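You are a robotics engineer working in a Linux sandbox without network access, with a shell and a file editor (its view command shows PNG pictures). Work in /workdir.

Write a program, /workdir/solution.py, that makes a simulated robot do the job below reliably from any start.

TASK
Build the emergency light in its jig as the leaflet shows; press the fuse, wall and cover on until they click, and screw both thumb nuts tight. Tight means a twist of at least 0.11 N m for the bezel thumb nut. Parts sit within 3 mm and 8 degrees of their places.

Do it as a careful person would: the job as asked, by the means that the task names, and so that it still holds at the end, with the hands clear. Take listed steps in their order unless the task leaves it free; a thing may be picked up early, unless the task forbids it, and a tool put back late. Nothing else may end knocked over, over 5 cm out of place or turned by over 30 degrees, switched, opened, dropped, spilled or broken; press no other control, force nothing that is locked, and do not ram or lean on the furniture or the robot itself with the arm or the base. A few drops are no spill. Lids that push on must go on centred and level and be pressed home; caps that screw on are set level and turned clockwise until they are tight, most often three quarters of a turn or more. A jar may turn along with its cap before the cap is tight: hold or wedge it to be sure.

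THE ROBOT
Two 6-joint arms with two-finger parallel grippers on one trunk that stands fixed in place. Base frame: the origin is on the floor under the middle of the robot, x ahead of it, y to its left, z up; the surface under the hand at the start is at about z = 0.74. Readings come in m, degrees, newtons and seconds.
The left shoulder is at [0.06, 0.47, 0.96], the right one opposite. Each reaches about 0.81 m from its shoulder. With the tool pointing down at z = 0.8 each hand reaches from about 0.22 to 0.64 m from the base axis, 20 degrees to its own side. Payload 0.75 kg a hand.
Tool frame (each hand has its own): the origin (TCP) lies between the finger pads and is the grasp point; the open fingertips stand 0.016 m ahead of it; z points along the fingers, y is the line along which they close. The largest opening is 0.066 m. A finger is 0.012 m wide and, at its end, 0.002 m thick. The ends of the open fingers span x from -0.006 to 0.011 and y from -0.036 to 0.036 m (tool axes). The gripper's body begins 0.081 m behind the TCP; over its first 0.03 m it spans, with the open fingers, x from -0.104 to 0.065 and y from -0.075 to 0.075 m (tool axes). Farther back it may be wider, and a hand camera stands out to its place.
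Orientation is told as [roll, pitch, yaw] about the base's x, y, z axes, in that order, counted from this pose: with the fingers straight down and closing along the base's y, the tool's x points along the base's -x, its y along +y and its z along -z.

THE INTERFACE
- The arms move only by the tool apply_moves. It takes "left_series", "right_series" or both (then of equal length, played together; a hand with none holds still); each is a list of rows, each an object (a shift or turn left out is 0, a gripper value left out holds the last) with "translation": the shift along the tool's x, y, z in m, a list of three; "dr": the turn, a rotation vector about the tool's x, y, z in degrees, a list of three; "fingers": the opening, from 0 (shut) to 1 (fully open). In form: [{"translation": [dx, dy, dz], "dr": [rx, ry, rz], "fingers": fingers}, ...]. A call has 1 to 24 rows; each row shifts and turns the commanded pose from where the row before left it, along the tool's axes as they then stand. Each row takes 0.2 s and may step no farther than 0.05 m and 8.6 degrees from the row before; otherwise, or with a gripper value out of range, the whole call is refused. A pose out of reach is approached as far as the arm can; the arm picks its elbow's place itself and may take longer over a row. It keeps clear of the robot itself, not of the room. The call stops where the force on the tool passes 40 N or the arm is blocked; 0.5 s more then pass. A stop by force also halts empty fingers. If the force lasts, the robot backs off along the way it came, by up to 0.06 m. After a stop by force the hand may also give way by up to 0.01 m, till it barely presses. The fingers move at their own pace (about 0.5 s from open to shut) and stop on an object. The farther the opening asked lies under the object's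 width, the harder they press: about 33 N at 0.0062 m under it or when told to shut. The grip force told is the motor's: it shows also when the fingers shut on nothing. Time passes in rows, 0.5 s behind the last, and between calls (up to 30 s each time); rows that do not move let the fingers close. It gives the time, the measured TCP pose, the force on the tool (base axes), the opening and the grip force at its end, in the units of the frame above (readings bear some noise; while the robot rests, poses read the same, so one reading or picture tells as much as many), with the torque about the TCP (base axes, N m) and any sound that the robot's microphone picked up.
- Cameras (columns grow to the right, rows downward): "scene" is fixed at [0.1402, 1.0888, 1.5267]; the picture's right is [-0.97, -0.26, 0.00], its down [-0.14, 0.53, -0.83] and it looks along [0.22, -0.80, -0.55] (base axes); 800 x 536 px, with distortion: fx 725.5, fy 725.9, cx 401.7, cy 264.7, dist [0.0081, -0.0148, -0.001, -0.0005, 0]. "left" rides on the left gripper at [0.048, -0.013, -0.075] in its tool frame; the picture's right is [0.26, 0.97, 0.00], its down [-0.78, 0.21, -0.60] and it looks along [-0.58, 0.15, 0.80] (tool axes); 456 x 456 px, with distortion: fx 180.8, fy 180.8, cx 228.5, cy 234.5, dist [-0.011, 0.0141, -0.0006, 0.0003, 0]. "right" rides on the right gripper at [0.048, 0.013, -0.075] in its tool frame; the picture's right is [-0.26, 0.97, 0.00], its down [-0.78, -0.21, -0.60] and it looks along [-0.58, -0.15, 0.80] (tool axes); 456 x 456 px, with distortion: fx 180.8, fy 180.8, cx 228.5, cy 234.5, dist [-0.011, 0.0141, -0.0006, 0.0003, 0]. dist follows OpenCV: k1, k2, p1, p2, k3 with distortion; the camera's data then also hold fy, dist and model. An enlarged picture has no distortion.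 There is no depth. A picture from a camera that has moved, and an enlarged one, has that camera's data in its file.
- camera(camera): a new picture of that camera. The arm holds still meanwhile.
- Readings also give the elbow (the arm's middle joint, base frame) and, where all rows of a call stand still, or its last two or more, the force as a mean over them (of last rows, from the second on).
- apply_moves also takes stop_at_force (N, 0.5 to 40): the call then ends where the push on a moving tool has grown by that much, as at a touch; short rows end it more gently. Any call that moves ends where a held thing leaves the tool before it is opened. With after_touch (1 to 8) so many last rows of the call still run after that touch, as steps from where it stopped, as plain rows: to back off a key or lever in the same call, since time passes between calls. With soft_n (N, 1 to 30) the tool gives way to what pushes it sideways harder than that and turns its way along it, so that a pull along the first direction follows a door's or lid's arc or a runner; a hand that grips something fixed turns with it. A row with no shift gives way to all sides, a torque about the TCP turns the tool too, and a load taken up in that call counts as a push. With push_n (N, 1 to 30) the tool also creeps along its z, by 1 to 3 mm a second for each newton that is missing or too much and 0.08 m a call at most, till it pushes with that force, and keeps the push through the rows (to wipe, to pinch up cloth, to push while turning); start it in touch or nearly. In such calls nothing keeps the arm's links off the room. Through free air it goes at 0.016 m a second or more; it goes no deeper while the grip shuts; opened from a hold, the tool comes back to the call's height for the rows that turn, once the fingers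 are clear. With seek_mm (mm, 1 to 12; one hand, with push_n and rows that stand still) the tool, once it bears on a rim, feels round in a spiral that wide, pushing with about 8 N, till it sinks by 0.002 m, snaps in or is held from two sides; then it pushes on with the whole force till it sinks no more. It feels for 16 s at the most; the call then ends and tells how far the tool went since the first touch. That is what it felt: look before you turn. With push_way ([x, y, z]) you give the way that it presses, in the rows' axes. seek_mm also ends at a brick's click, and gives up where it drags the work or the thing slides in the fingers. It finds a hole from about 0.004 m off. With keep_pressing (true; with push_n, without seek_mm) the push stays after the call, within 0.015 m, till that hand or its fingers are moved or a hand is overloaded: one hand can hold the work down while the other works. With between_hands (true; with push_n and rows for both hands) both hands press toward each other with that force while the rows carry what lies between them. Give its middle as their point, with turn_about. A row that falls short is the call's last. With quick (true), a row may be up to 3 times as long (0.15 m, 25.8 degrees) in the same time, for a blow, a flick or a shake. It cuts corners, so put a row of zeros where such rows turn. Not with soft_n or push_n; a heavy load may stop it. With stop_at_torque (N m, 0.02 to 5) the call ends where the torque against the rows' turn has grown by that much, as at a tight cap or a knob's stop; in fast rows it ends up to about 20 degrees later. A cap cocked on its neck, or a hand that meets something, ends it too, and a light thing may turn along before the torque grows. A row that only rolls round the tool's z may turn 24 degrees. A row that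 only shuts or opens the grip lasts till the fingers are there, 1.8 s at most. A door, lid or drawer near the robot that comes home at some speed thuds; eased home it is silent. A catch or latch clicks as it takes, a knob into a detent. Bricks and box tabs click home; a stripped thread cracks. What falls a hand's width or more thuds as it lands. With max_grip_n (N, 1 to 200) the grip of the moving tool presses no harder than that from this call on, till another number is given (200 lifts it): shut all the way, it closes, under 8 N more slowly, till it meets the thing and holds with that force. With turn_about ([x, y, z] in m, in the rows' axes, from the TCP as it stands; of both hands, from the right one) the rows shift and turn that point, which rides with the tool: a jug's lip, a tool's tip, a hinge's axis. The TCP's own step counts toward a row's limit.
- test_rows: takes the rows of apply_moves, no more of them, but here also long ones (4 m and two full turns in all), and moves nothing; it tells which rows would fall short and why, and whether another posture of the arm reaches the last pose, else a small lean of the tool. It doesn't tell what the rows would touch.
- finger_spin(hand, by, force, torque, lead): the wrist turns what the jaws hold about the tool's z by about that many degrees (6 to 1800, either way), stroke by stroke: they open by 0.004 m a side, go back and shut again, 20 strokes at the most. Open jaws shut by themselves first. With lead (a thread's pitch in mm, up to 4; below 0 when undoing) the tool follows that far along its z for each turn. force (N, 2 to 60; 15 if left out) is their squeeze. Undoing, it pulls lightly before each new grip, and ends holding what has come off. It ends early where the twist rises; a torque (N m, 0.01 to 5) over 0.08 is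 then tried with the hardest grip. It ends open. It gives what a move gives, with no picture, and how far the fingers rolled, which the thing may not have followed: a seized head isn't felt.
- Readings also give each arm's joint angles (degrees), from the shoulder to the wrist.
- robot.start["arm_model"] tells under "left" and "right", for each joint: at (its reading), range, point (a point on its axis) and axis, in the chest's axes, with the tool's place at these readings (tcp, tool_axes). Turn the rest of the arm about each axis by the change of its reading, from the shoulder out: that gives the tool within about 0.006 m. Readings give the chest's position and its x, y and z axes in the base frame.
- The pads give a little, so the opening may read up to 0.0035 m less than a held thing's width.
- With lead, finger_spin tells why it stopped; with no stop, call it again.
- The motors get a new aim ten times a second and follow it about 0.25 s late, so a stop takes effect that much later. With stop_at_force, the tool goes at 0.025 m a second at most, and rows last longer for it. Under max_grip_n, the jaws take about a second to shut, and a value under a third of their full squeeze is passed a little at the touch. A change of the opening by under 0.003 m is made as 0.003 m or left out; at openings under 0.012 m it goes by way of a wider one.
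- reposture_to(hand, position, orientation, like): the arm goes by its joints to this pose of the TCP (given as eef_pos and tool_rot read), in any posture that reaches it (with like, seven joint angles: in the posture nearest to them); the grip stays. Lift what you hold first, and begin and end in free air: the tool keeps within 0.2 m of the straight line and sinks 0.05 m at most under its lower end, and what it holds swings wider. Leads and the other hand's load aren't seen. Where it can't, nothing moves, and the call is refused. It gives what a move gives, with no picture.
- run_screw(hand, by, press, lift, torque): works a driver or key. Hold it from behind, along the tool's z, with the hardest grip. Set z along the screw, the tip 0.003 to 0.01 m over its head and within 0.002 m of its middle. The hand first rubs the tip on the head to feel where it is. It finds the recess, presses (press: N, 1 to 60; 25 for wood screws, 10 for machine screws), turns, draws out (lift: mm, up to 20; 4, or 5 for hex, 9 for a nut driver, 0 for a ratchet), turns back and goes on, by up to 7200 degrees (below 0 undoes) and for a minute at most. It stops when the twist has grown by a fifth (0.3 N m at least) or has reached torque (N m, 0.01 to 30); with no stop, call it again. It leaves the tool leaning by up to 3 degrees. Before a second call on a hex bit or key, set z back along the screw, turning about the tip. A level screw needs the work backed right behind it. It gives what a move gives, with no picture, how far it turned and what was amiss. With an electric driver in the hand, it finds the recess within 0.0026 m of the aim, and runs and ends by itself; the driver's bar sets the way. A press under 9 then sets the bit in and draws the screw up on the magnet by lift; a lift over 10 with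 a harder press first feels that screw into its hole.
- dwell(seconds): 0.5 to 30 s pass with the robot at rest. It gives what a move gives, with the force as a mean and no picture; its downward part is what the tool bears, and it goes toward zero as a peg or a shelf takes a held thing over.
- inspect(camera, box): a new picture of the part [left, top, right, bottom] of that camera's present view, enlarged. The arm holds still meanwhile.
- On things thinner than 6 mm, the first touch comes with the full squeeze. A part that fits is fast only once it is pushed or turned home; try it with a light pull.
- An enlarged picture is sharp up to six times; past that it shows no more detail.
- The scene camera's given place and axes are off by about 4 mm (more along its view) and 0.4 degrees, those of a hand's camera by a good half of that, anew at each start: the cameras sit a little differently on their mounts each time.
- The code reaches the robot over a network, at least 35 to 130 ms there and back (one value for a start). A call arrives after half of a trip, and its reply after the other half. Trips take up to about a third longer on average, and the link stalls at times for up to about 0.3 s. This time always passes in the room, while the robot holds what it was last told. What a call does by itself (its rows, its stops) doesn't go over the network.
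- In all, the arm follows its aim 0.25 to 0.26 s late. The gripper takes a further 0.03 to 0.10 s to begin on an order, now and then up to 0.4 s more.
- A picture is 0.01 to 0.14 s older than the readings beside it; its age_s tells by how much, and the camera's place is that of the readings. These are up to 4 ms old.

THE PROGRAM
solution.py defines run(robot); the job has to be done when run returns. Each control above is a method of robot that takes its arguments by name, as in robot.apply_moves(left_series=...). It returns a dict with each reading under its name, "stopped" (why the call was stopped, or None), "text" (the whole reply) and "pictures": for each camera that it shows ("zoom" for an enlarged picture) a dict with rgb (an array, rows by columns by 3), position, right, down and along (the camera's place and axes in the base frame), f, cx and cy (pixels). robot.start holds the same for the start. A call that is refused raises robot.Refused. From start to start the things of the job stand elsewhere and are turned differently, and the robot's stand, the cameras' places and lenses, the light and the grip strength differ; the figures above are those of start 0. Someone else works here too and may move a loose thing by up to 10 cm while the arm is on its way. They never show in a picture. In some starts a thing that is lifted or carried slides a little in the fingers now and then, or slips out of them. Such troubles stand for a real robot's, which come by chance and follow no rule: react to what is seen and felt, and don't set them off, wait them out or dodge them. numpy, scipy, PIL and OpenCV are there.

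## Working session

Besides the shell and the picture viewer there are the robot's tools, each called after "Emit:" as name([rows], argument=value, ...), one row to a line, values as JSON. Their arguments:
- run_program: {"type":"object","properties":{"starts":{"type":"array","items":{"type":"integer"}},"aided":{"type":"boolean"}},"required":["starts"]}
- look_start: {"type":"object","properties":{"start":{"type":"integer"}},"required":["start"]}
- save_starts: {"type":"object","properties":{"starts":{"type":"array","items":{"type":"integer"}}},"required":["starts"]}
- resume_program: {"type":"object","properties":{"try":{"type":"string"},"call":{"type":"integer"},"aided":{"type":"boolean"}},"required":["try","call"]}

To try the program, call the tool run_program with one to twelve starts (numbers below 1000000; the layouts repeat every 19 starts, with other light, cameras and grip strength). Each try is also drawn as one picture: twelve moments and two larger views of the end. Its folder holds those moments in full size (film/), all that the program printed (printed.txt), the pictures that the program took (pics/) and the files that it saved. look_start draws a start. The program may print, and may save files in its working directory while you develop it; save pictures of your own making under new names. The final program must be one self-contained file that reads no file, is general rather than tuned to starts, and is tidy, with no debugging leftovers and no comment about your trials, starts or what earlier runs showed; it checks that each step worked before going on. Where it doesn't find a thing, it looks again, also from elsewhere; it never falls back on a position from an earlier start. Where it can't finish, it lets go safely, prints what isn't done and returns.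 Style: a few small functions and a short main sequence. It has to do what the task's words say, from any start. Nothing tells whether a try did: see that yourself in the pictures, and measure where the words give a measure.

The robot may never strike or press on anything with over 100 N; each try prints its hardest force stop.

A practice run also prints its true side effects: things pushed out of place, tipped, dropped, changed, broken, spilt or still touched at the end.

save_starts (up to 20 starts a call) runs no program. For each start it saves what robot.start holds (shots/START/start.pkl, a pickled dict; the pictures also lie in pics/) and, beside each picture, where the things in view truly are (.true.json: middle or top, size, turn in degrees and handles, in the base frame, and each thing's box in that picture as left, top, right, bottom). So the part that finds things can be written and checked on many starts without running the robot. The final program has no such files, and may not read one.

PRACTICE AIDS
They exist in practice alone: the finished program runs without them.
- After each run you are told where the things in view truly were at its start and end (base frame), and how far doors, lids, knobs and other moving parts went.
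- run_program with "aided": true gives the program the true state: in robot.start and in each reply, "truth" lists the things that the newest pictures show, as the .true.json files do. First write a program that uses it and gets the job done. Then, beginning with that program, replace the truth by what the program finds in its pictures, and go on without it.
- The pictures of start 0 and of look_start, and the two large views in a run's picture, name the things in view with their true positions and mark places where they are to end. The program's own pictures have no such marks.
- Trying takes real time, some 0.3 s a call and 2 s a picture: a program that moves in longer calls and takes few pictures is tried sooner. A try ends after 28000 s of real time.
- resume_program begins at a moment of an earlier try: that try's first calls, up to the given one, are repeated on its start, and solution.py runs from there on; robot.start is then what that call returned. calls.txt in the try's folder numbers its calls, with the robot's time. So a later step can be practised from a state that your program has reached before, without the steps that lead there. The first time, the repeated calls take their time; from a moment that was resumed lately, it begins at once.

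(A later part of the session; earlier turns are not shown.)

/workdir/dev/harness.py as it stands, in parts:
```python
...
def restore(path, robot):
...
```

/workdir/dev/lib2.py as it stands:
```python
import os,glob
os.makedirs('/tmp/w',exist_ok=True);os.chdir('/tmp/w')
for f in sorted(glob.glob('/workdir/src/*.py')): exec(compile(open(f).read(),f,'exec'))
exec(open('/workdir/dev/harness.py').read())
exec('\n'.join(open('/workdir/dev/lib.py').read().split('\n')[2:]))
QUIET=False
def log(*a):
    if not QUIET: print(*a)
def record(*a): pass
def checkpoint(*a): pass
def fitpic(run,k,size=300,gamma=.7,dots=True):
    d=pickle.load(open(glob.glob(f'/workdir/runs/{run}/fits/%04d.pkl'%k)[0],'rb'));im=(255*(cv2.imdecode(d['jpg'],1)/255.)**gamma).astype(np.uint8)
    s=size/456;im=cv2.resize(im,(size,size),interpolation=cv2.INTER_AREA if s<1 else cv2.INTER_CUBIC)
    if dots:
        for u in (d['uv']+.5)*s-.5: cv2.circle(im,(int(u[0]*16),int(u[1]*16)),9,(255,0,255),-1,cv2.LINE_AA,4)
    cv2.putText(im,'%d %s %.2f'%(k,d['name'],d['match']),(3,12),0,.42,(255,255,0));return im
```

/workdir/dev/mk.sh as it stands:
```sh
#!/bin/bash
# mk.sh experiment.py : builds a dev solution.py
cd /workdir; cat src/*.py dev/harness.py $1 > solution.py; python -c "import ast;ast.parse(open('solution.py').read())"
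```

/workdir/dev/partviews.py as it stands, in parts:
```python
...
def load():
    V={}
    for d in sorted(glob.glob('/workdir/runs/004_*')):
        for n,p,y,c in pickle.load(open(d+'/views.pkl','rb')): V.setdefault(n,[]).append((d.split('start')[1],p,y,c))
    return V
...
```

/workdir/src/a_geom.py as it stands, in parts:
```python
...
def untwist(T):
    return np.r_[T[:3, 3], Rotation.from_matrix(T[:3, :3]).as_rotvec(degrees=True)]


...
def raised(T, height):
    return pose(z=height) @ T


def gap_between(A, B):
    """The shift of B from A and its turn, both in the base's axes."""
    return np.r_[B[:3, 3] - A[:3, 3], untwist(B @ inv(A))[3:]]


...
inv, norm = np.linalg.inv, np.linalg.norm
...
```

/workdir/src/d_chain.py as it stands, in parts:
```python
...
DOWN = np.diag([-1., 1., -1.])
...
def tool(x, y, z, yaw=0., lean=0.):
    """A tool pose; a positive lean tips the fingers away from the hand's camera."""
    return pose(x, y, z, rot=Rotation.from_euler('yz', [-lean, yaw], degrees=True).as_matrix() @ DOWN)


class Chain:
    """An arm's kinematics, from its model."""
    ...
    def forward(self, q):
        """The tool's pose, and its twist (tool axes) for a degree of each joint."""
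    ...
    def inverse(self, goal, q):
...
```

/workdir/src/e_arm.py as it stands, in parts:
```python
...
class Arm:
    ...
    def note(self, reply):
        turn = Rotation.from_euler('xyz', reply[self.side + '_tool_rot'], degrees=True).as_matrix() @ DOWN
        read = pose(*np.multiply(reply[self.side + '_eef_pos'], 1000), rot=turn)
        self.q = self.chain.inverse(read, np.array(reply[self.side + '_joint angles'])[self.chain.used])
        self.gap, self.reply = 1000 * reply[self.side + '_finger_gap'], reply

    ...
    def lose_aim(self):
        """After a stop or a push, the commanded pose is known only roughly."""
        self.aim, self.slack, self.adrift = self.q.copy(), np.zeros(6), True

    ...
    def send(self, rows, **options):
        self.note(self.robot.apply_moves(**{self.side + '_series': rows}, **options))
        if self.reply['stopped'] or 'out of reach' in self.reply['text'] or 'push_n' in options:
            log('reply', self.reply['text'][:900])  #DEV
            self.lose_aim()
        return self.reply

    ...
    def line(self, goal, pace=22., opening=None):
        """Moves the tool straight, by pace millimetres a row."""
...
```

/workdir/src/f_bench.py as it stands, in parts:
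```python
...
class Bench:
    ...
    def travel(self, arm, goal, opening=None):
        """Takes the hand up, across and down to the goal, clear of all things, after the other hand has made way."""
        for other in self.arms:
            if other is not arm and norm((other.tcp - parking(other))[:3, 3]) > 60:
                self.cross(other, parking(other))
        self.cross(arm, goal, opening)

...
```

```bash
cd /workdir; cat > /tmp/v.py <<'E'
import pickle,numpy as np
np.set_printoptions(precision=2,suppress=True,linewidth=200)
D,ch=pickle.load(open('/workdir/runs/010_start0/d.pkl','rb'))
q0=D[0][2];a0=D[0][1];p0=D[0][3][:3,3];last=0
for k,(tag,aim,q,T,F,M,c) in enumerate(D):
    if tag=='dwell' and k%3: continue
    if tag=='zero' and k>11: continue
    print(tag,'%.1f'%(c-last),'%.1f'%(aim-a0)[0],' '.join('%5.2f'%v for v in q-q0),'|',' '.join('%4.1f'%v for v in (T[:3,3]-p0)),'|',*F);last=c
E
python /tmp/v.py
```

```text
zero 114.2 0.0  0.00  0.00  0.00  0.00  0.00  0.00 |  0.0  0.0  0.0 | 0.4 1.7 3.5
zero 0.8 0.0 -0.02  0.09 -0.14  0.07  0.13 -0.04 | -0.0 -0.0 -0.2 | -0.2 0.3 3.4
zero 0.8 0.0  0.02  0.15 -0.20  0.06  0.12  0.00 | -0.2  0.4 -0.5 | 0.5 0.0 3.3
zero 0.7 0.0  0.03  0.21 -0.30 -0.03  0.22  0.06 | -0.2  0.3 -0.7 | 0.3 -0.7 3.8
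zero 0.8 0.0  0.04  0.21 -0.23 -0.02  0.15  0.05 | -0.3  0.3 -1.0 | 0.0 0.0 2.6
zero 0.7 0.0  0.00  0.15 -0.08 -0.00  0.07 -0.01 | -0.2 -0.1 -1.2 | -0.2 0.0 3.8
zero 0.8 0.0 -0.01  0.22 -0.17  0.07  0.18 -0.05 | -0.3 -0.1 -1.4 | -0.4 -0.6 3.0
zero 0.8 0.0 -0.02  0.21 -0.10  0.08  0.12 -0.07 | -0.3 -0.2 -1.7 | -0.4 -0.5 3.2
zero 0.7 0.0 -0.03  0.20 -0.05  0.08  0.08 -0.09 | -0.3 -0.3 -1.8 | -1.3 -0.8 2.6
zero 0.8 0.0 -0.03  0.16  0.05  0.09  0.02 -0.11 | -0.4 -0.4 -2.0 | 0.0 -1.4 2.4
zero 0.8 0.0 -0.02  0.14  0.11  0.07 -0.05 -0.01 | -0.4 -0.4 -2.1 | -1.5 -1.4 3.7
zero 0.7 0.0 -0.00  0.20  0.02 -0.02  0.05  0.05 | -0.4 -0.5 -2.3 | -2.0 -0.4 1.7
zero8 8.3 0.0 -0.04  0.37  0.03  0.16  0.03 -0.10 | -0.7 -0.6 -4.1 | -1.4 -0.7 1.7
zero8 2.2 0.0 -0.02  0.42 -0.02  0.07  0.09 -0.04 | -0.8 -0.7 -4.4 | -1.7 -1.9 2.2
zero8 2.1 0.0 -0.03  0.42  0.01  0.05  0.04  0.04 | -0.6 -0.8 -4.6 | -1.7 -0.9 1.4
zero8 2.2 0.0 -0.03  0.40  0.12  0.06 -0.04  0.02 | -0.7 -0.9 -4.9 | -2.3 -1.4 1.1
zero8 2.2 0.0 -0.06  0.49 -0.02  0.14  0.08 -0.02 | -0.7 -0.9 -5.1 | -2.1 -1.9 1.3
zero8 2.1 0.0 -0.03  0.53 -0.04  0.13  0.06 -0.01 | -0.8 -0.7 -5.4 | -1.7 -1.4 0.4
zero8 2.2 0.0 -0.03  0.49  0.06  0.14 -0.01 -0.03 | -0.9 -0.8 -5.6 | -1.3 -1.6 0.2
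zero8 2.2 0.0 -0.03  0.51  0.08  0.14 -0.03 -0.03 | -0.9 -0.8 -5.8 | -1.9 -1.1 1.4
zero8 2.1 0.0 -0.03  0.51  0.09  0.15 -0.05 -0.04 | -0.9 -0.8 -5.9 | -1.4 -1.0 1.4
zero8 2.2 0.0 -0.04  0.49  0.13  0.15 -0.07 -0.05 | -0.9 -0.9 -5.9 | -1.9 -0.7 1.3
zero8 2.1 0.0 -0.03  0.54  0.02  0.06  0.05  0.01 | -0.9 -1.0 -6.0 | -0.6 -1.3 1.1
zero8 2.2 0.0 -0.03  0.56  0.04  0.06  0.02  0.01 | -0.9 -1.0 -6.2 | -0.7 -1.6 0.3
dwell 2.1 0.0 -0.04  0.62 -0.06  0.13  0.14 -0.03 | -1.0 -1.0 -6.3 | -1.2 -1.5 1.3
dwell 3.2 0.0 -0.04  0.64 -0.03  0.14  0.08 -0.05 | -1.0 -1.0 -6.7 | -0.9 -1.6 0.5
dwell 3.2 0.0 -0.05  0.63  0.02  0.14  0.05 -0.06 | -1.0 -1.1 -6.8 | 0.0 -0.4 0.5
grip 0.7 0.0 -0.05  0.63  0.03  0.15  0.04 -0.07 | -1.0 -1.1 -6.9 | -0.7 -1.2 0.6
grip 0.8 0.0 -0.05  0.61  0.08  0.28 -0.01 -0.03 | -1.3 -0.8 -6.8 | 4.8 5.2 1.4
grip 0.9 0.0 -0.07  0.63  0.03  0.44  0.03 -0.12 | -1.4 -0.6 -6.7 | -7.2 -6.2 0.4
grip 1.5 0.0 -0.07  0.62 -0.08  0.45  0.03 -0.19 | -1.1 -0.2 -5.9 | 8.0 8.2 1.1
grip 1.0 0.0 -0.09  0.63 -0.07  0.61  0.03 -0.27 | -1.3  0.0 -5.9 | 3.7 4.4 0.3
grip 1.4 0.0 -0.06  0.65 -0.32  0.51  0.17 -0.15 | -1.0  0.4 -4.8 | 5.7 5.4 1.2
grip 1.0 0.0 -0.07  0.63 -0.27  0.67  0.15 -0.23 | -1.3  0.6 -4.8 | 3.7 4.3 1.1
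grip 1.5 0.0 -0.06  0.59 -0.34  0.64  0.09 -0.37 | -0.9  1.0 -3.9 | 7.6 7.1 1.2
grip 0.9 0.0 -0.07  0.55 -0.23  0.78  0.01 -0.35 | -1.2  1.2 -3.9 | 1.9 2.3 1.1
grip 0.8 0.0 -0.07  0.60 -0.36  0.61  0.53 -0.36 | -1.9  0.0 -4.2 | -10.1 -9.2 -1.2
tiny 0.7 0.0 -0.07  0.64 -0.45  0.60  0.58 -0.34 | -1.8  0.1 -4.1 | -9.8 -9.5 -1.2
tiny 0.8 0.0 -0.07  0.63 -0.46  0.60  0.60 -0.33 | -1.8  0.1 -4.0 | -9.2 -8.2 -0.6
tiny 0.8 0.0 -0.07  0.67 -0.56  0.59  0.65 -0.32 | -1.7  0.2 -3.9 | -8.0 -8.1 -0.9
tiny 0.7 0.0 -0.07  0.66 -0.57  0.59  0.66 -0.31 | -1.7  0.2 -3.8 | -8.1 -7.8 -0.9
tiny 0.8 0.0 -0.06  0.69 -0.61  0.59  0.68 -0.30 | -1.7  0.3 -3.8 | -8.2 -7.5 -1.2
tiny 0.8 0.0 -0.07  0.71 -0.67  0.58  0.72 -0.30 | -1.6  0.3 -3.7 | -8.0 -7.2 -1.2
tiny 0.7 0.0 -0.07  0.71 -0.67  0.58  0.72 -0.30 | -1.6  0.3 -3.7 | -6.8 -6.1 0.0
tiny 0.8 0.0 -0.07  0.73 -0.78  0.57  0.80 -0.27 | -1.5  0.4 -3.4 | -6.3 -7.1 -0.6
tiny 0.8 0.0 -0.07  0.76 -0.83  0.57  0.83 -0.27 | -1.4  0.4 -3.4 | -6.7 -6.1 -0.5
tiny 0.7 0.0 -0.10  0.68 -0.67  0.67  0.69 -0.35 | -1.4  0.4 -3.3 | -4.9 -5.9 -0.2
up 0.8 0.1 -0.05  0.58  0.22  0.54  0.00 -0.26 | -2.2 -0.6 -7.1 | 2.5 3.9 1.3
up 0.8 0.2 -0.09  0.68  0.25  0.66  0.42 -0.28 | -3.5 -1.8 -8.6 | -11.9 -12.2 -0.3
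up 0.7 0.3  0.04  0.69  0.59  0.59  0.13 -0.20 | -4.7 -1.4 -10.5 | 5.2 5.5 1.3
up 0.8 0.4  0.14  0.72  0.45  0.58  0.67  0.03 | -6.6 -1.4 -10.4 | -11.9 -13.3 0.6
up 0.8 0.5  0.18  0.72  1.27  0.78 -0.16 -0.03 | -7.6 -1.4 -14.4 | 5.8 6.4 1.5
up 0.7 0.6  0.43  0.74  1.13  0.80  0.43  0.06 | -10.9 -0.5 -14.2 | -12.9 -13.3 0.0
up 0.9 0.7  0.45  0.74  1.17  1.02  0.30  0.07 | -11.3  0.3 -14.2 | -1.1 -3.2 2.5
up 0.8 0.8  0.66  0.81  1.10  0.98  0.56  0.19 | -13.5  1.2 -14.7 | 3.2 2.5 3.6
up 0.7 0.9  0.70  1.08  1.31  1.09  0.89  0.29 | -16.0 -0.0 -18.9 | -13.6 -13.5 0.4
up 0.8 1.0  0.74  1.16  1.42  1.16  0.74  0.35 | -16.6  0.3 -20.3 | 5.4 4.1 2.9
up 0.7 1.1  0.93  1.13  1.71  1.44  0.57  0.44 | -19.1  1.7 -21.3 | -0.1 0.3 2.8
up 0.8 1.2  1.00  1.32  1.64  1.46  1.18  0.60 | -21.5  0.8 -23.2 | -12.1 -12.2 1.7
up 0.9 1.3  1.07  1.45  1.54  1.52  1.35  0.64 | -22.5  1.1 -24.1 | -6.0 -5.8 3.2
up 0.7 1.4  1.23  1.41  1.66  1.57  1.13  0.85 | -23.7  2.5 -24.2 | -0.3 -0.5 2.3
up 0.8 1.5  1.28  1.52  1.84  1.55  1.53  0.96 | -25.8  1.1 -26.5 | -9.9 -9.8 2.3
up 0.8 1.6  1.43  1.62  1.98  1.72  1.28  0.87 | -27.4  2.5 -28.1 | 3.6 2.8 2.2
down 0.8 1.5  1.45  1.69  1.83  1.63  1.42  0.96 | -27.4  2.5 -28.2 | -4.6 -4.7 1.3
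down 0.7 1.4  1.41  1.62  1.95  1.71  1.30  0.96 | -27.1  2.4 -27.9 | -3.2 -2.9 2.4
down 0.8 1.3  1.23  1.57  2.05  1.70  0.96  0.67 | -25.0  1.6 -27.9 | 4.1 4.4 1.6
down 0.9 1.2  1.16  1.67  1.44  1.74  1.43  0.62 | -24.0  2.0 -25.7 | -7.2 -8.3 0.7
down 0.9 1.1  0.95  1.63  1.54  1.79  1.29  0.37 | -22.2  0.7 -25.7 | 0.6 1.1 -0.1
down 0.8 1.0  0.96  1.65  1.55  1.65  0.66  0.50 | -20.4  1.8 -25.8 | 8.8 9.3 1.0
down 0.7 0.9  0.90  1.60  1.65  1.65  0.60  0.52 | -20.0  1.3 -25.8 | -2.8 -1.8 -2.3
down 0.8 0.8  0.78  1.58  1.65  1.51  0.65  0.47 | -18.8  0.1 -25.7 | -2.5 -2.4 -2.1
down 0.7 0.7  0.72  1.59  1.08  1.25  0.42  0.35 | -15.4  1.3 -22.7 | 9.2 9.0 -0.2
down 0.8 0.6  0.68  1.58  1.10  1.18  0.35  0.34 | -14.8  1.0 -22.7 | 2.3 2.6 -1.4
down 0.8 0.5  0.52  1.67  0.85  1.11  0.62  0.26 | -13.4 -0.2 -22.4 | -4.1 -3.8 -1.8
down 0.7 0.4  0.49  1.61  0.71  0.77  0.50  0.22 | -11.6 -0.4 -21.2 | 1.9 2.8 -0.7
down 0.9 0.3  0.32  1.63  0.04  0.67  0.80  0.25 | -8.8 -0.4 -17.9 | -2.8 -2.1 -0.8
down 0.8 0.2  0.21  1.68 -0.09  0.61  0.84  0.18 | -7.5 -1.1 -17.7 | -2.8 -3.2 -2.7
down 0.9 0.1  0.20  1.55  0.01  0.32  0.43  0.00 | -5.8 -1.1 -16.8 | 4.9 5.1 -1.8
down 1.0 0.0 -0.07  1.52  0.19  0.43 -0.04 -0.44 | -3.1 -2.3 -17.1 | 13.5 13.3 -2.4
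down 0.8 -0.1 -0.19  1.47  0.40  0.47 -0.33 -0.51 | -2.0 -3.0 -17.6 | 2.0 2.5 -5.0
down 0.7 -0.2 -0.21  1.50  0.02  0.12 -0.15 -0.59 | -0.5 -3.2 -16.1 | -2.9 -3.4 -2.9
down 0.8 -0.3 -0.21  1.48 -0.10  0.04 -0.09 -0.52 | -0.1 -3.1 -15.3 | 4.6 4.3 -2.5
down 0.8 -0.4 -0.52  1.46 -0.75  0.18  0.21 -0.91 |  3.4 -3.6 -11.3 | 2.6 3.8 -4.3
down 0.7 -0.5 -0.54  1.38 -0.18  0.16 -0.50 -0.95 |  3.9 -3.9 -13.3 | 18.5 17.8 -3.3
down 0.9 -0.6 -0.70  0.95  0.37  0.15 -1.11 -1.32 |  5.8 -4.8 -11.6 | 16.1 15.7 -4.1
down 0.8 -0.7 -0.78  1.00  0.16  0.12 -0.82 -1.24 |  6.3 -5.6 -11.1 | -0.3 -0.5 -5.0
down 0.7 -0.8 -0.84  0.92  0.21  0.09 -0.96 -1.37 |  7.2 -5.8 -10.4 | 13.3 12.4 -3.3
force 0.9 -0.7 -0.84  0.86  0.07 -0.23 -0.93 -1.20 |  8.3 -6.1 -9.2 | -0.4 -0.8 -4.1
force 1.3 -0.8 -0.84  0.80 -0.02 -0.23 -0.93 -1.17 |  8.7 -5.8 -8.0 | 6.3 6.6 1.1
force 0.7 -0.7 -0.80  0.85  0.03 -0.18 -0.98 -1.08 |  8.2 -5.5 -8.8 | 4.8 4.0 0.5
force 0.8 -0.6 -0.63  0.81  0.15 -0.20 -0.94 -1.02 |  6.4 -4.7 -9.1 | 4.8 4.6 0.8
force 0.8 -0.5 -0.63  0.77  0.29 -0.20 -0.59 -0.86 |  5.1 -5.7 -9.8 | -9.1 -9.2 0.8
force 0.7 -0.4 -0.55  0.83  0.19  0.13 -0.50 -0.81 |  3.7 -4.3 -9.6 | -1.8 -2.1 2.3
force 0.8 -0.3 -0.39  0.95  0.03  0.17 -0.42 -0.67 |  2.5 -3.0 -10.0 | -1.7 -0.9 2.3
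force 0.8 -0.2 -0.44  1.00  0.50  0.31 -0.22 -0.79 |  0.5 -4.9 -13.3 | -13.6 -13.0 0.0
force 0.7 -0.1 -0.20  1.12  0.44  0.31 -0.15 -0.48 | -1.6 -3.4 -14.3 | -8.6 -8.1 1.7
force 0.8 0.0 -0.16  1.17  0.58  0.34  0.13 -0.39 | -3.3 -4.1 -15.8 | -11.2 -13.1 1.2
force 0.8 0.1 -0.03  1.16  0.71  0.62 -0.03 -0.32 | -4.9 -2.5 -16.1 | -0.2 1.4 4.5
force 0.7 0.2  0.01  1.10  1.44  0.71 -0.21 -0.38 | -7.1 -3.8 -19.6 | 3.1 2.5 1.8
slow 1.8 0.3  0.14  1.41  1.08  0.73  0.15 -0.24 | -8.6 -3.0 -21.1 | -9.0 -9.9 1.8
slow 1.7 0.4  0.32  1.59  1.10  0.62  0.26 -0.06 | -10.5 -2.6 -23.3 | 4.7 3.8 2.2
slow 1.8 0.5  0.28  1.61  1.61  1.06  0.28 -0.11 | -12.7 -3.6 -26.0 | -10.8 -10.4 1.3
slow 1.8 0.6  0.48  1.64  1.58  1.12  0.33 -0.03 | -14.6 -2.1 -26.1 | 1.3 1.8 2.8
slow 1.8 0.7  0.56  1.58  2.27  1.38  0.31  0.18 | -17.8 -3.0 -29.2 | -13.8 -13.8 1.1
slow 1.7 0.8  0.63  1.69  2.36  1.47  0.03  0.14 | -18.3 -2.2 -30.7 | 3.9 4.8 1.8
slow 1.8 0.9  0.82  1.62  2.84  1.45 -0.01  0.35 | -21.1 -2.3 -32.6 | -0.9 -2.2 2.2
slow 1.7 1.0  0.84  1.69  2.75  1.41  0.39  0.51 | -22.1 -3.0 -33.1 | -11.0 -11.9 1.8
slow 1.8 1.1  0.99  1.87  2.57  1.38  0.50  0.68 | -23.3 -2.0 -34.0 | 3.1 1.1 2.1
slow 1.8 1.2  0.96  1.78  3.43  1.89  0.17  0.44 | -25.8 -2.9 -37.2 | -5.0 -5.2 1.2
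slow 1.8 1.3  1.12  1.82  3.48  1.78  0.20  0.73 | -27.3 -2.4 -38.1 | -1.8 -1.5 1.4
slow 1.7 1.4  1.20  1.77  4.06  1.88  0.14  0.75 | -29.8 -3.4 -40.7 | -8.0 -9.2 1.8
```

```bash
cd /workdir; cat > dev/exp5.py <<'E'
LIMIT=800
def dev_run(robot):
    bench,shots,_=restore('/workdir/runs/008_start0/ck_shots.pkl',robot)
    arm=bench.arms[1];D=[]
    bench.travel(arm,tool(470,0,880,90,20),20);arm.line(tool(470,0,850,90,20))
    def rec(tag): D.append((tag,arm.aim.copy(),arm.q.copy(),arm.tcp,arm.reply['right_ft_force'],arm.reply['right_moment'],arm.reply['clock'],arm.reply['right_joint angles']))
    Z={'translation':[0,0,0]}
    def Y(d): return {'translation':[0,d/1000,0]}
    def go(rows,**o): arm.note(robot.apply_moves(right_series=rows,**o))
    N=12
    for k in range(N): go([Y(.3),Y(-.3)]);rec('wag')
    for k in range(N): go([Y(.3),Y(-.3),Z]);rec('wag+z')
    for k in range(N): go([Y(.3),Y(-.3),Z,Z,Z,Z]);rec('wag+4z')
    for k in range(N): go([Y(.3),Y(-.3),Y(.1),Y(-.1),Y(.02),Y(-.02)]);rec('wagsmall')
    for k in range(N): go([Y(.05),Y(-.05)]);rec('wag.05')
    for k in range(N): go([Y(.3),Y(-.3)],quick=True);rec('quick')
    for k in range(N): go([Y(.04*(-1)**(k//4))]*24);rec('creep')
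    T=arm.chain.forward(arm.q)[0];turn = Rotation.from_matrix(T[:3, :3] @ DOWN).as_euler('xyz', degrees=True)
    for k in range(N):
        arm.note(robot.reposture_to(hand='right',position=(T[:3,3]/1000+[0,0,.0003*(k%2)]).tolist(),orientation=turn.tolist(),like=list(arm.reply['right_joint angles'])));rec('repo')
    for k in range(N): go([Y(.3),Y(-.3)],soft_n=20);rec('soft')
    arm.lose_aim();bench.travel(arm,tool(400,-60,880,50,0),20);arm.line(tool(400,-60,850,50,0))
    for k in range(N): go([Y(.3),Y(-.3)]);rec('wagnear')
    pickle.dump((D,vars(arm.chain)),open('d.pkl','wb'))
E
dev/mk.sh dev/exp5.py
```

```text
(no output)
```

Emit:
resume_program(try="008_start0", call=92)

```text
start 0: the program ran to its end; ended at 308 s after 129 calls; force stops 0; side effects: none; picture: runs/011_start0/film.png
truly, at the start (base frame, m): light chassis middle [0.346, 0.35, 0.759], turned -90.0 degrees; heat sink middle [0.335, 0.009, 0.75], turned -120.0 degrees; lamp lens middle [0.412, 0.204, 0.75], turned -90.0 degrees; reflector cup middle [0.49, 0.236, 0.756], turned -90.0 degrees; led module middle [0.639, 0.294, 0.748], turned 173.0 degrees; reflector cup middle [0.575, -0.04, 0.752], turned 43.0 degrees; led module middle [0.549, 0.195, 0.752], turned 0.0 degrees; lens bezel middle [0.538, -0.22, 0.75], turned -84.0 degrees; red battery contact middle [0.376, -0.154, 0.763], turned -84.0 degrees; black battery contact middle [0.308, -0.161, 0.763], turned -84.0 degrees; changeover relay middle [0.321, -0.217, 0.762], turned -84.0 degrees; charger board middle [0.384, -0.21, 0.757], turned -84.0 degrees; capacitor middle [0.327, -0.274, 0.757], turned -84.0 degrees; switch panel middle [0.46, -0.165, 0.761], turned -84.0 degrees; housing wall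 middle [0.454, 0.35, 0.772], turned -90.0 degrees; lamp cover middle [0.562, 0.35, 0.785], turned -90.0 degrees
truly, at the end (base frame, m): light chassis middle [0.346, 0.35, 0.759], turned -90.0 degrees; heat sink middle [0.335, 0.009, 0.75], turned -120.0 degrees; lamp lens middle [0.412, 0.204, 0.75], turned -90.0 degrees; reflector cup middle [0.49, 0.236, 0.756], turned -90.0 degrees; led module middle [0.639, 0.294, 0.748], turned 173.0 degrees; reflector cup middle [0.575, -0.04, 0.752], turned 43.0 degrees; led module middle [0.549, 0.195, 0.752], turned 0.0 degrees; lens bezel middle [0.538, -0.22, 0.75], turned -84.0 degrees; red battery contact middle [0.376, -0.154, 0.763], turned -84.0 degrees; black battery contact middle [0.308, -0.161, 0.763], turned -84.0 degrees; changeover relay middle [0.321, -0.217, 0.762], turned -84.0 degrees; charger board middle [0.384, -0.21, 0.757], turned -84.0 degrees; capacitor middle [0.327, -0.274, 0.757], turned -84.0 degrees; switch panel middle [0.46, -0.165, 0.761], turned -84.0 degrees; socket panel middle [0.464, -0.237, 0.761], turned -84.0 degrees; housing wall middle [0.454, 0.35, 0.772], turned -90.0 degrees
END calls 221 clock 308.1 real 84 cpu 1
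```

```bash
cd /workdir; cat > /tmp/v.py <<'E'
import pickle,numpy as np
from scipy.spatial.transform import Rotation
np.set_printoptions(precision=2,suppress=True,linewidth=200)
D,ch=pickle.load(open('/workdir/runs/011_start0/d.pkl','rb'))
for tag in dict.fromkeys(d[0] for d in D):
    E=[d for d in D if d[0]==tag];P=np.array([d[3][:3,3] for d in E]);R=np.array([Rotation.from_matrix(d[3][:3,:3]@E[0][3][:3,:3].T).as_rotvec(degrees=True) for d in E]);F=np.array([d[4] for d in E]);J=np.array([d[7] for d in E])
    print(tag,'dt %.1f'%np.diff([d[6] for d in E]).mean(),'pos',np.diff(P,axis=0)[1:].std(0),'rot',np.diff(R,axis=0)[1:].std(0),'J',np.diff(J,axis=0)[1:].std(0),'Fx',F[:,0].round())
    if tag in('creep','repo','wag'): print((P-P[0]).T)
E
python /tmp/v.py
```

```text
wag dt 1.0 pos [0.3  0.23 0.43] rot [0.07 0.06 0.01] J [0.03 0.03 0.   0.1  0.   0.03 0.03] Fx [ -5.  -6.  -6.  -5.  -4.  -4.   4.  -9.  -9.  -4. -12. -11.]
[[ 0.   -0.   -0.    0.1   0.1  -0.   -0.9  -0.9  -0.8  -0.5  -0.4  -0.4 ]
 [ 0.   -0.   -0.1  -0.2  -0.2  -0.3  -1.09 -1.09 -1.09 -1.29 -1.39 -1.29]
 [ 0.   -0.2  -0.4  -0.8  -0.9  -1.1  -2.61 -2.71 -2.81 -2.91 -2.91 -2.91]]
wag+z dt 1.2 pos [0.08 0.09 0.13] rot [0.   0.03 0.05] J [0.   0.03 0.   0.04 0.03 0.   0.  ] Fx [  1.   0.   2.   1.   2.   3.   1.   1.   1. -13. -12.  -9.]
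wag+4z dt 1.8 pos [0.06 0.06 0.13] rot [0.03 0.03 0.01] J [0.   0.   0.   0.03 0.   0.04 0.  ] Fx [-10.   3.   2.   1.  -5.   5.   4.   3. -11.   3.  -1.  -1.]
wagsmall dt 1.8 pos [0.22 0.35 1.21] rot [0.05 0.04 0.03] J [0.   0.   0.   0.22 0.   0.18 0.03] Fx [-10.   5.   2.   2.   3.   5.   0.  -9.   1.   0.  -2.   5.]
wag.05 dt 1.0 pos [0.05 0.08 0.09] rot [0.03 0.   0.  ] J [0.   0.   0.   0.04 0.03 0.   0.  ] Fx [ 4. -8. -8. -7. -5. -6.  0. -2. -1. -1. -1. -0.]
quick dt 1.0 pos [0.2  0.13 0.3 ] rot [0.03 0.04 0.01] J [0.   0.   0.   0.07 0.   0.03 0.  ] Fx [-0. -1. -0.  0. -0. -3. -3. -3. -2. -5. -5.  1.]
creep dt 5.4 pos [0.07 0.05 0.12] rot [0.   0.03 0.01] J [0.   0.03 0.   0.   0.   0.   0.03] Fx [ 2.  0.  1.  1.  1.  0.  1.  1.  0.  1.  0. -1.]
[[ 0.   0.   0.1  0.1  0.1  0.1  0.1  0.1  0.1  0.1 -0.1 -0.1]
 [ 0.  -0.2 -0.1 -0.1 -0.1 -0.  -0.  -0.  -0.  -0.   0.1  0.1]
 [ 0.   0.1  0.4  0.6  0.9  1.1  1.2  1.3  1.4  1.4  1.3  1.3]]
repo dt 0.8 pos [0.07 0.09 0.09] rot [0.04 0.04 0.03] J [0.   0.03 0.   0.03 0.   0.   0.  ] Fx [-4. -3. -2. -3. -4. -1. -1. -0. -1. -1. -1. -2.]
[[ 0.    0.   -0.1  -0.1  -0.   -0.   -0.1  -0.2  -0.3  -0.3  -0.4  -0.4 ]
 [ 0.    0.   -0.1  -0.1  -0.3  -0.4  -0.4  -0.3  -0.4  -0.4  -0.49 -0.69]
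 [ 0.   -0.7  -1.   -1.2  -1.3  -1.6  -1.8  -2.11 -2.21 -2.41 -2.61 -3.01]]
soft dt 1.0 pos [0.05 0.11 0.07] rot [0.03 0.03 0.01] J [0.   0.03 0.   0.03 0.03 0.   0.  ] Fx [-2.  1.  0. -0.  1.  1. -6. -6. -5. -4. -4. -4.]
wagnear dt 1.0 pos [0.07 0.12 0.15] rot [0.03 0.03 0.  ] J [0.   0.03 0.   0.04 0.   0.03 0.  ] Fx [-1.  1.  0. -1. -1.  3. -4. -4. -5. -4. -4. -4.]
```

```bash
cd /workdir; cat > dev/exp5.py <<'E'
LIMIT=800
def dev_run(robot):
    bench,shots,_=restore('/workdir/runs/008_start0/ck_shots.pkl',robot)
    arm=bench.arms[1];D=[]
    bench.travel(arm,tool(470,0,900,90,20),20);arm.line(tool(470,0,880,90,20))
    def rec(tag): D.append((tag,arm.aim.copy(),arm.q.copy(),arm.tcp,arm.reply['right_ft_force'],arm.reply['right_moment'],arm.reply['clock'],arm.reply['right_joint angles']))
    def step(B,n=1,repo=False,**o):
        A=arm.chain.forward(arm.aim)[0];arm.aim=arm.chain.inverse(B,arm.aim);v=untwist(inv(A)@B)/n
        if repo:
            turn = Rotation.from_matrix(B[:3, :3] @ DOWN).as_euler('xyz', degrees=True)
            arm.note(robot.reposture_to(hand='right',position=(B[:3,3]/1000).tolist(),orientation=turn.tolist(),like=list(arm.reply['right_joint angles'])))
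        else: arm.send([{'translation':(v[:3]/1000).tolist(),'dr':v[3:].tolist()}]*n,**o)
    cur=lambda:arm.chain.forward(arm.aim)[0]
    for k in range(16): step(arm.chain.forward(arm.aim+[.05,0,0,0,0,0])[0]);rec('j1')
    for k in range(16): step(raised(cur(),-1));rec('z')
    for k in range(16): step(raised(cur(),-1),repo=True);rec('zrepo')
    for k in range(12): step(raised(cur(),-1),5);rec('z5')
    for k in range(12): step(arm.chain.forward(arm.aim+[.05,0,0,0,.1,0])[0],repo=True);rec('j15repo')
    for k in range(12): step(arm.chain.forward(arm.aim+[.05,0,0,0,.1,0])[0]);rec('j15')
    pickle.dump((D,vars(arm.chain)),open('d.pkl','wb'))
E
dev/mk.sh dev/exp5.py
```

```text
(no output)
```

Emit:
resume_program(try="008_start0", call=92)

```text
start 0: the program ran to its end; ended at 186 s after 87 calls; force stops 0; side effects: none; picture: runs/012_start0/film.png
truly, at the start (base frame, m): light chassis middle [0.346, 0.35, 0.759], turned -90.0 degrees; heat sink middle [0.335, 0.009, 0.75], turned -120.0 degrees; lamp lens middle [0.412, 0.204, 0.75], turned -90.0 degrees; reflector cup middle [0.49, 0.236, 0.756], turned -90.0 degrees; led module middle [0.639, 0.294, 0.748], turned 173.0 degrees; reflector cup middle [0.575, -0.04, 0.752], turned 43.0 degrees; led module middle [0.549, 0.195, 0.752], turned 0.0 degrees; lens bezel middle [0.538, -0.22, 0.75], turned -84.0 degrees; red battery contact middle [0.376, -0.154, 0.763], turned -84.0 degrees; black battery contact middle [0.308, -0.161, 0.763], turned -84.0 degrees; changeover relay middle [0.321, -0.217, 0.762], turned -84.0 degrees; charger board middle [0.384, -0.21, 0.757], turned -84.0 degrees; capacitor middle [0.327, -0.274, 0.757], turned -84.0 degrees; switch panel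 middle [0.46, -0.165, 0.761], turned -84.0 degrees; housing wall middle [0.454, 0.35, 0.772], turned -90.0 degrees; lamp cover middle [0.562, 0.35, 0.785], turned -90.0 degrees
truly, at the end (base frame, m): light chassis middle [0.346, 0.35, 0.759], turned -90.0 degrees; heat sink middle [0.335, 0.009, 0.75], turned -120.0 degrees; lamp lens middle [0.412, 0.204, 0.75], turned -90.0 degrees; reflector cup middle [0.49, 0.236, 0.756], turned -90.0 degrees; led module middle [0.639, 0.294, 0.748], turned 173.0 degrees; reflector cup middle [0.575, -0.04, 0.752], turned 43.0 degrees; led module middle [0.549, 0.195, 0.752], turned 0.0 degrees; lens bezel middle [0.538, -0.22, 0.75], turned -84.0 degrees; black battery contact middle [0.308, -0.161, 0.763], turned -84.0 degrees; changeover relay middle [0.321, -0.217, 0.762], turned -84.0 degrees; charger board middle [0.384, -0.21, 0.757], turned -84.0 degrees; capacitor middle [0.327, -0.274, 0.757], turned -84.0 degrees; housing wall middle [0.454, 0.35, 0.772], turned -90.0 degrees; lamp cover middle [0.562, 0.35, 0.785], turned -90.0 degrees; cartridge fuse middle [0.332, -0.326, 0.756], turned -84.0 degrees; bezel thumb nut middle [0.393, -0.271, 0.754], turned -84.0 degrees
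END calls 179 clock 185.8 real 34 cpu 1
```

```bash
cd /workdir; cat > /tmp/v.py <<'E'
exec(open('/workdir/dev/lib2.py').read())
D,c=pickle.load(open('/workdir/runs/012_start0/d.pkl','rb'));ch=Chain.__new__(Chain);vars(ch).update(c)
p0=D[0][3][:3,3]
for k,(tag,aim,q,T,F,M,c,j) in enumerate(D):
    Tq,J=ch.forward(q);Js=np.r_[Tq[:3,:3]@J[:3]/1000*180/np.pi,Tq[:3,:3]@J[3:]];tau=Js.T@np.r_[F,M];j=np.array(j)[ch.used]
    e=gap_between(ch.forward(aim)[0],Tq)
    print(tag,'lag',' '.join('%4.1f'%v for v in aim-j),'|e',' '.join('%4.1f'%v for v in e),'|t',' '.join('%5.2f'%v for v in tau))
E
python /tmp/v.py
```

```text
j1 lag -0.1 -2.3  0.8  0.5 -0.8 -0.5 |e -2.3 -2.3 -21.2 -2.0  1.5 -0.1 |t -0.16 -1.00 -2.39  0.10 -2.03 -0.01
j1 lag -0.1 -2.3  0.4  0.5 -0.7 -0.5 |e -2.3 -3.3 -22.8 -2.1  1.6 -0.2 |t -0.43 -1.80 -4.44  0.17 -3.81 -0.03
j1 lag -0.0 -2.3  0.4  0.5 -0.7 -0.5 |e -1.9 -3.7 -22.8 -2.1  1.6 -0.2 |t -0.80 -1.43 -4.08  0.00 -3.64 -0.02
j1 lag  0.0 -2.2  0.2  0.5 -0.6 -0.5 |e -1.8 -4.3 -23.7 -2.1  1.7 -0.3 |t -1.13 -1.73 -4.63 -0.04 -4.07 -0.01
j1 lag  0.1 -2.2  0.2  0.3 -0.6  0.0 |e -1.8 -4.2 -23.5 -2.0  1.6  0.1 |t -0.75 -0.18 -2.59 -0.18 -2.69 -0.06
j1 lag  0.1 -2.2  0.2  0.3 -0.6  0.0 |e -1.4 -4.6 -23.3 -2.0  1.6  0.0 |t -0.77 -0.38 -2.51 -0.13 -2.51  0.02
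j1 lag  0.2 -2.2  0.2  0.3 -0.6  0.0 |e -1.0 -4.8 -23.2 -2.0  1.6 -0.0 |t -0.82  0.09 -1.93 -0.25 -2.15 -0.04
j1 lag  0.2 -2.2 -0.1  0.3 -0.5  0.0 |e -0.9 -5.7 -24.3 -2.1  1.7 -0.2 |t -0.76 -2.14 -4.84  0.11 -4.02 -0.02
j1 lag  0.2 -2.2 -0.1  0.3 -0.5  0.0 |e -1.1 -5.3 -24.2 -2.1  1.7 -0.1 |t -0.26  1.01 -0.82 -0.13 -1.44 -0.04
j1 lag  0.2 -2.1 -0.1  0.3 -0.5  0.0 |e -1.3 -5.2 -23.9 -2.1  1.7 -0.1 |t -0.34  0.66 -0.89 -0.10 -1.31 -0.01
j1 lag  0.2 -2.1 -0.1  0.3 -0.5 -0.1 |e -1.4 -5.0 -23.8 -2.0  1.7 -0.1 |t -0.69  0.96 -0.56 -0.24 -1.14 -0.02
j1 lag  0.2 -2.1 -0.1  0.3 -0.5 -0.1 |e -1.0 -5.3 -23.6 -2.0  1.7 -0.2 |t -0.07  1.28 -0.58 -0.11 -1.33 -0.05
j1 lag  0.2 -2.1 -0.0  0.3 -0.5 -0.2 |e -1.3 -5.1 -23.4 -2.0  1.7 -0.2 |t -0.66  0.85 -0.20 -0.22 -0.72 -0.03
j1 lag  0.2 -2.1 -0.0  0.3 -0.5 -0.2 |e -1.1 -5.0 -23.1 -2.0  1.7 -0.3 |t -0.35  0.78 -0.42 -0.14 -0.91 -0.04
j1 lag  0.3 -2.1 -0.0  0.1 -0.5  0.2 |e -1.0 -4.9 -22.8 -1.8  1.7  0.1 |t -0.28  0.08 -2.15 -0.03 -2.35 -0.02
j1 lag  0.3 -2.0 -0.0  0.1 -0.5  0.2 |e -0.6 -5.2 -22.7 -1.8  1.7  0.0 |t  0.05  0.67 -1.44 -0.00 -1.90 -0.02
z lag  0.3 -1.9  0.0  0.1 -0.6  0.2 |e -0.6 -5.2 -21.5 -1.8  1.7  0.0 |t -0.95 -0.98 -2.87 -0.13 -2.53  0.01
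z lag  0.3 -1.9  0.1  0.1 -0.7  0.1 |e -0.4 -4.9 -20.4 -1.7  1.6  0.0 |t -1.14 -1.02 -3.41 -0.16 -3.07 -0.04
z lag  0.3 -1.9  0.3  0.2 -0.8  0.1 |e -0.4 -4.9 -19.3 -1.7  1.6  0.0 |t -0.97 -0.88 -2.14 -0.18 -1.77  0.01
z lag  0.3 -1.9  0.4  0.2 -0.8  0.0 |e -0.1 -4.6 -18.0 -1.6  1.5 -0.0 |t -0.21 -1.22 -2.71  0.09 -2.20 -0.03
z lag  0.2 -1.8  0.3  0.2 -0.7 -0.0 |e -0.3 -4.5 -18.2 -1.6  1.4 -0.1 |t -0.77 -2.00 -3.86  0.03 -3.03 -0.03
z lag  0.2 -1.8  0.3  0.1 -0.6  0.0 |e -0.3 -4.3 -17.9 -1.6  1.4 -0.1 |t -0.82 -1.34 -3.39 -0.06 -2.87 -0.04
z lag  0.2 -1.7  0.3  0.1 -0.6  0.1 |e -0.4 -4.3 -17.7 -1.5  1.3  0.0 |t -0.74 -1.23 -3.00 -0.08 -2.48 -0.03
z lag  0.2 -1.7  0.4  0.1 -0.6  0.1 |e -0.3 -3.9 -16.7 -1.4  1.3  0.0 |t -1.01 -2.54 -3.71 -0.03 -2.57 -0.01
z lag  0.2 -1.6  0.4  0.2 -0.7  0.1 |e -0.6 -4.0 -16.1 -1.5  1.3  0.1 |t -0.37 -0.59 -1.28 -0.09 -0.96 -0.04
z lag  0.2 -1.6 -0.3  0.1 -0.4  0.3 |e -1.5 -4.7 -19.4 -1.6  1.4  0.1 |t -0.85 -2.88 -4.48  0.08 -3.17 -0.02
z lag  0.2 -1.6 -0.2  0.1 -0.5  0.2 |e -1.5 -4.7 -18.4 -1.6  1.5  0.2 |t  0.18  0.65  0.26 -0.10 -0.05 -0.01
z lag  0.2 -1.5 -0.1  0.1 -0.7  0.2 |e -1.5 -4.7 -17.3 -1.6  1.4  0.1 |t -0.16  0.69  0.00 -0.15 -0.28  0.00
z lag  0.2 -1.5  0.1  0.1 -0.8  0.1 |e -1.4 -4.6 -16.2 -1.6  1.4  0.1 |t -0.16 -0.52 -0.99 -0.06 -0.67  0.00
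z lag  0.2 -1.5  0.2  0.1 -0.6  0.2 |e -0.7 -4.2 -15.0 -1.4  1.2  0.2 |t -0.51 -1.25 -2.44 -0.03 -1.84 -0.04
z lag  0.2 -1.4  0.1  0.1 -0.6  0.2 |e -0.7 -4.0 -15.3 -1.3  1.2  0.2 |t  0.04 -1.07 -2.10  0.13 -1.55 -0.02
z lag  0.2 -1.4  0.2  0.2 -0.6  0.2 |e -0.6 -4.0 -14.3 -1.3  1.1  0.1 |t -0.13 -0.94 -1.20 -0.02 -0.66 -0.01
zrepo lag  0.2 -1.4  0.3  0.2 -0.5  0.1 |e -0.2 -3.4 -13.4 -1.2  1.0  0.1 |t -0.50 -1.52 -2.54 -0.01 -1.82 -0.04
zrepo lag  0.1 -1.3  0.4  0.1 -0.6  0.1 |e -0.3 -3.3 -12.5 -1.2  1.0  0.1 |t -0.77 -1.62 -2.36 -0.06 -1.56 -0.04
zrepo lag  0.1 -1.3  0.4  0.1 -0.7  0.1 |e -0.1 -3.1 -11.6 -1.1  0.9  0.1 |t -0.11 -1.93 -2.20  0.12 -1.21 -0.03
zrepo lag  0.1 -1.2  0.1  0.1 -0.5  0.0 |e -0.7 -3.7 -13.0 -1.2  1.0  0.0 |t -0.48 -1.91 -2.95  0.02 -2.01 -0.02
zrepo lag  0.1 -1.2  0.2  0.2 -0.6 -0.0 |e -0.7 -3.5 -12.0 -1.2  1.0  0.0 |t -0.60 -0.68 -0.55 -0.20 -0.11 -0.05
zrepo lag  0.1 -1.2  0.3  0.2 -0.5  0.0 |e -0.5 -3.1 -11.6 -1.1  0.9  0.1 |t -0.81 -2.02 -2.39 -0.07 -1.37 -0.03
zrepo lag  0.1 -1.1  0.3  0.2 -0.7 -0.0 |e -0.5 -3.1 -10.8 -1.1  0.9  0.1 |t -0.62 -1.56 -1.54 -0.09 -0.70  0.00
zrepo lag  0.1 -1.1  0.4  0.2 -0.6  0.0 |e -0.2 -2.8 -9.8 -1.0  0.8  0.1 |t -0.59 -2.56 -2.67 -0.04 -1.38 -0.05
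zrepo lag  0.1 -1.0  0.1  0.2 -0.5 -0.0 |e -0.9 -3.4 -10.9 -1.1  0.9  0.1 |t -0.83 -2.25 -2.59 -0.10 -1.46  0.00
zrepo lag  0.1 -1.0  0.2  0.1 -0.5  0.0 |e -0.7 -3.2 -10.0 -1.0  0.8  0.1 |t -0.27 -1.95 -2.39  0.07 -1.39 -0.02
zrepo lag  0.1 -1.0  0.2  0.2 -0.6 -0.0 |e -0.6 -3.0 -9.2 -1.0  0.8  0.1 |t -0.16 -2.20 -1.84  0.04 -0.69 -0.06
zrepo lag  0.1 -0.9  0.3  0.2 -0.7 -0.0 |e -0.7 -3.1 -8.4 -1.0  0.8  0.1 |t  0.19 -2.09 -1.37  0.14 -0.24 -0.02
zrepo lag  0.1 -0.9  0.4  0.2 -0.8  0.0 |e -0.2 -2.8 -7.7 -0.9  0.7  0.1 |t  0.16 -1.83 -1.24  0.08 -0.22 -0.04
zrepo lag  0.1 -0.8  0.2  0.2 -0.6 -0.0 |e -0.3 -2.8 -8.1 -0.9  0.7  0.1 |t -0.32 -2.15 -2.03  0.02 -0.88 -0.04
zrepo lag  0.1 -0.8  0.1  0.2 -0.5  0.0 |e -0.4 -2.8 -8.3 -0.9  0.6  0.1 |t -0.02 -2.68 -2.39  0.15 -1.00 -0.06
zrepo lag  0.1 -0.7  0.2  0.2 -0.6 -0.0 |e -0.4 -2.8 -7.5 -0.9  0.6  0.1 |t -0.09 -1.76 -1.59  0.04 -0.64 -0.03
z5 lag  0.1 -0.8  0.1  0.2 -0.5  0.0 |e -0.5 -3.0 -7.6 -0.9  0.6  0.1 |t  0.24 -1.37 -1.23  0.10 -0.45 -0.02
z5 lag  0.1 -0.7  0.2  0.2 -0.6  0.1 |e -0.6 -2.9 -7.5 -0.9  0.6  0.2 |t  0.28 -1.02  0.29  0.00  0.97 -0.05
z5 lag  0.1 -0.8 -0.3  0.2 -0.2  0.2 |e -1.4 -3.5 -10.5 -1.0  0.8  0.1 |t -0.69 -1.62 -1.95 -0.15 -1.10 -0.06
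z5 lag  0.1 -0.7 -0.3  0.1 -0.3  0.1 |e -1.3 -3.4 -9.9 -1.0  0.7  0.1 |t -0.38 -2.25 -1.93 -0.02 -0.73 -0.07
z5 lag  0.1 -0.8 -0.3  0.1 -0.3  0.2 |e -1.7 -3.8 -10.1 -1.0  0.8  0.2 |t  0.81 -0.29  1.78  0.01  2.00 -0.04
z5 lag  0.1 -0.7 -0.2  0.1 -0.5  0.1 |e -1.6 -3.7 -9.3 -1.0  0.8  0.2 |t  0.54 -1.16  0.86  0.01  1.58 -0.06
z5 lag  0.1 -0.7 -0.2  0.2 -0.3  0.1 |e -1.1 -3.5 -8.8 -0.9  0.7  0.1 |t  0.13 -2.17 -2.06  0.20 -0.89 -0.01
z5 lag  0.1 -0.6 -0.3  0.2 -0.3  0.1 |e -1.3 -3.2 -8.8 -0.9  0.6  0.2 |t -0.39 -2.03 -1.77  0.00 -0.66 -0.03
z5 lag  0.1 -0.6 -0.3  0.1 -0.3  0.2 |e -1.0 -3.3 -8.6 -0.9  0.6  0.2 |t  0.00 -2.69 -1.92  0.16 -0.51 -0.02
z5 lag  0.1 -0.6 -0.2  0.1 -0.3  0.1 |e -0.9 -3.3 -8.0 -0.8  0.6  0.2 |t  0.01 -2.59 -2.04  0.12 -0.67 -0.04
z5 lag  0.1 -0.6 -0.2  0.1 -0.2  0.2 |e -0.9 -2.9 -7.3 -0.8  0.5  0.1 |t -0.08 -2.47 -1.78  0.11 -0.47  0.01
z5 lag  0.1 -0.5 -0.1  0.2 -0.4  0.2 |e -1.1 -3.2 -7.0 -0.8  0.6  0.2 |t -0.13 -1.66 -0.39 -0.04  0.53 -0.02
j15repo lag  0.2 -0.5 -0.1  0.2 -0.2  0.2 |e -0.4 -3.4 -7.2 -0.8  0.5  0.1 |t -0.70 -2.14 -1.64 -0.09 -0.51 -0.03
j15repo lag  0.2 -0.6 -0.2  0.2 -0.1  0.2 |e  0.2 -3.5 -7.3 -0.7  0.5  0.0 |t -0.05 -2.27 -1.65  0.12 -0.43 -0.00
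j15repo lag  0.1 -0.6 -0.5  0.2  0.2  0.2 |e -0.5 -2.9 -8.8 -0.7  0.4  0.0 |t -0.35 -2.16 -2.10  0.09 -0.94 -0.02
j15repo lag  0.1 -0.6 -0.5  0.2  0.1  0.1 |e -0.7 -3.5 -9.0 -0.8  0.5 -0.1 |t  0.42  0.21  2.24 -0.03  2.03  0.00
j15repo lag  0.1 -0.6 -0.5  0.2  0.2 -0.0 |e -0.9 -2.9 -9.2 -0.8  0.6 -0.1 |t -0.47 -0.10  0.86 -0.16  0.86  0.00
j15repo lag  0.1 -0.6 -0.5  0.2  0.3 -0.0 |e -0.5 -2.9 -9.2 -0.7  0.5 -0.2 |t -0.04  0.05  0.93 -0.09  0.90 -0.04
j15repo lag  0.2 -0.6 -0.4  0.2  0.1 -0.0 |e -0.4 -3.4 -9.4 -0.8  0.6 -0.2 |t  0.54  0.39  2.31 -0.04  2.03 -0.02
j15repo lag  0.1 -0.6 -0.4  0.2  0.2 -0.1 |e -0.6 -2.6 -9.4 -0.7  0.5 -0.3 |t  0.42 -0.29  0.96  0.05  1.09 -0.03
j15repo lag  0.1 -0.7 -0.4  0.2 -0.2 -0.0 |e -1.4 -3.6 -10.0 -1.0  0.8 -0.1 |t  1.05  2.16  4.69 -0.20  3.59 -0.00
j15repo lag  0.1 -0.7 -0.4  0.2 -0.1 -0.0 |e -0.8 -3.8 -9.9 -1.0  0.8 -0.2 |t -0.38  0.42  1.83 -0.33  1.56 -0.02
j15repo lag  0.2 -0.7 -0.4  0.2  0.0 -0.0 |e -0.1 -3.9 -9.8 -0.9  0.7 -0.3 |t  0.72  0.57  2.02 -0.01  1.72  0.00
j15repo lag  0.2 -0.7 -0.4  0.2  0.1 -0.0 |e -0.2 -3.7 -10.1 -0.8  0.6 -0.2 |t -0.27 -1.69 -2.12  0.13 -1.20  0.01
j15 lag  0.2 -0.7 -0.5  0.2  0.3 -0.0 |e -0.1 -3.6 -10.2 -0.8  0.5 -0.2 |t -0.32 -2.08 -2.46  0.15 -1.31 -0.02
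j15 lag  0.1 -0.8 -0.1  0.2 -0.4 -0.0 |e -0.8 -3.6 -10.0 -1.0  0.8 -0.1 |t  1.01  1.44  4.17 -0.13  3.40  0.00
j15 lag  0.2 -0.8 -0.1  0.2 -0.3 -0.0 |e -0.2 -3.7 -10.0 -1.0  0.8 -0.1 |t  0.88 -0.05  1.76  0.13  1.77  0.04
j15 lag  0.1 -0.8 -0.1  0.2 -0.2 -0.0 |e -0.5 -3.5 -9.9 -0.9  0.7 -0.1 |t  0.07 -1.56 -2.06  0.22 -1.20  0.03
j15 lag  0.2 -0.9 -0.1  0.2 -0.1 -0.0 |e  0.1 -3.7 -10.1 -0.8  0.6 -0.2 |t -0.07 -1.89 -2.02  0.22 -0.97 -0.00
j15 lag  0.1 -0.8 -0.8  0.2  0.3 -0.0 |e -1.8 -4.2 -14.0 -1.2  0.8 -0.2 |t -1.28 -1.31 -2.76 -0.09 -2.03  0.01
j15 lag  0.2 -0.8 -1.1  0.2  0.5 -0.0 |e -1.6 -4.8 -15.2 -1.1  0.9 -0.3 |t -0.83 -1.96 -3.54  0.10 -2.46 -0.01
j15 lag  0.2 -0.8 -1.0  0.1  0.1  0.1 |e -2.0 -5.5 -14.6 -1.2  1.1 -0.2 |t  0.17  2.31  3.51 -0.44  2.29 -0.03
j15 lag  0.3 -0.8 -0.9  0.1  0.2  0.1 |e -1.3 -5.6 -14.5 -1.2  1.0 -0.2 |t  0.71  1.70  2.48 -0.15  1.60 -0.01
j15 lag  0.2 -0.8 -0.9  0.1  0.3  0.1 |e -1.0 -5.3 -14.4 -1.1  0.9 -0.2 |t  0.20 -0.96 -1.59  0.15 -1.06 -0.00
j15 lag  0.2 -0.8 -0.9  0.1  0.5  0.1 |e -0.7 -4.8 -14.2 -1.0  0.9 -0.2 |t -0.32 -0.56 -1.42 -0.08 -1.09 -0.03
j15 lag  0.0 -0.8 -0.3  0.3 -0.3  0.1 |e -1.9 -3.9 -11.1 -1.2  0.8  0.1 |t  0.35 -0.32  0.85  0.16  1.02  0.07
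```

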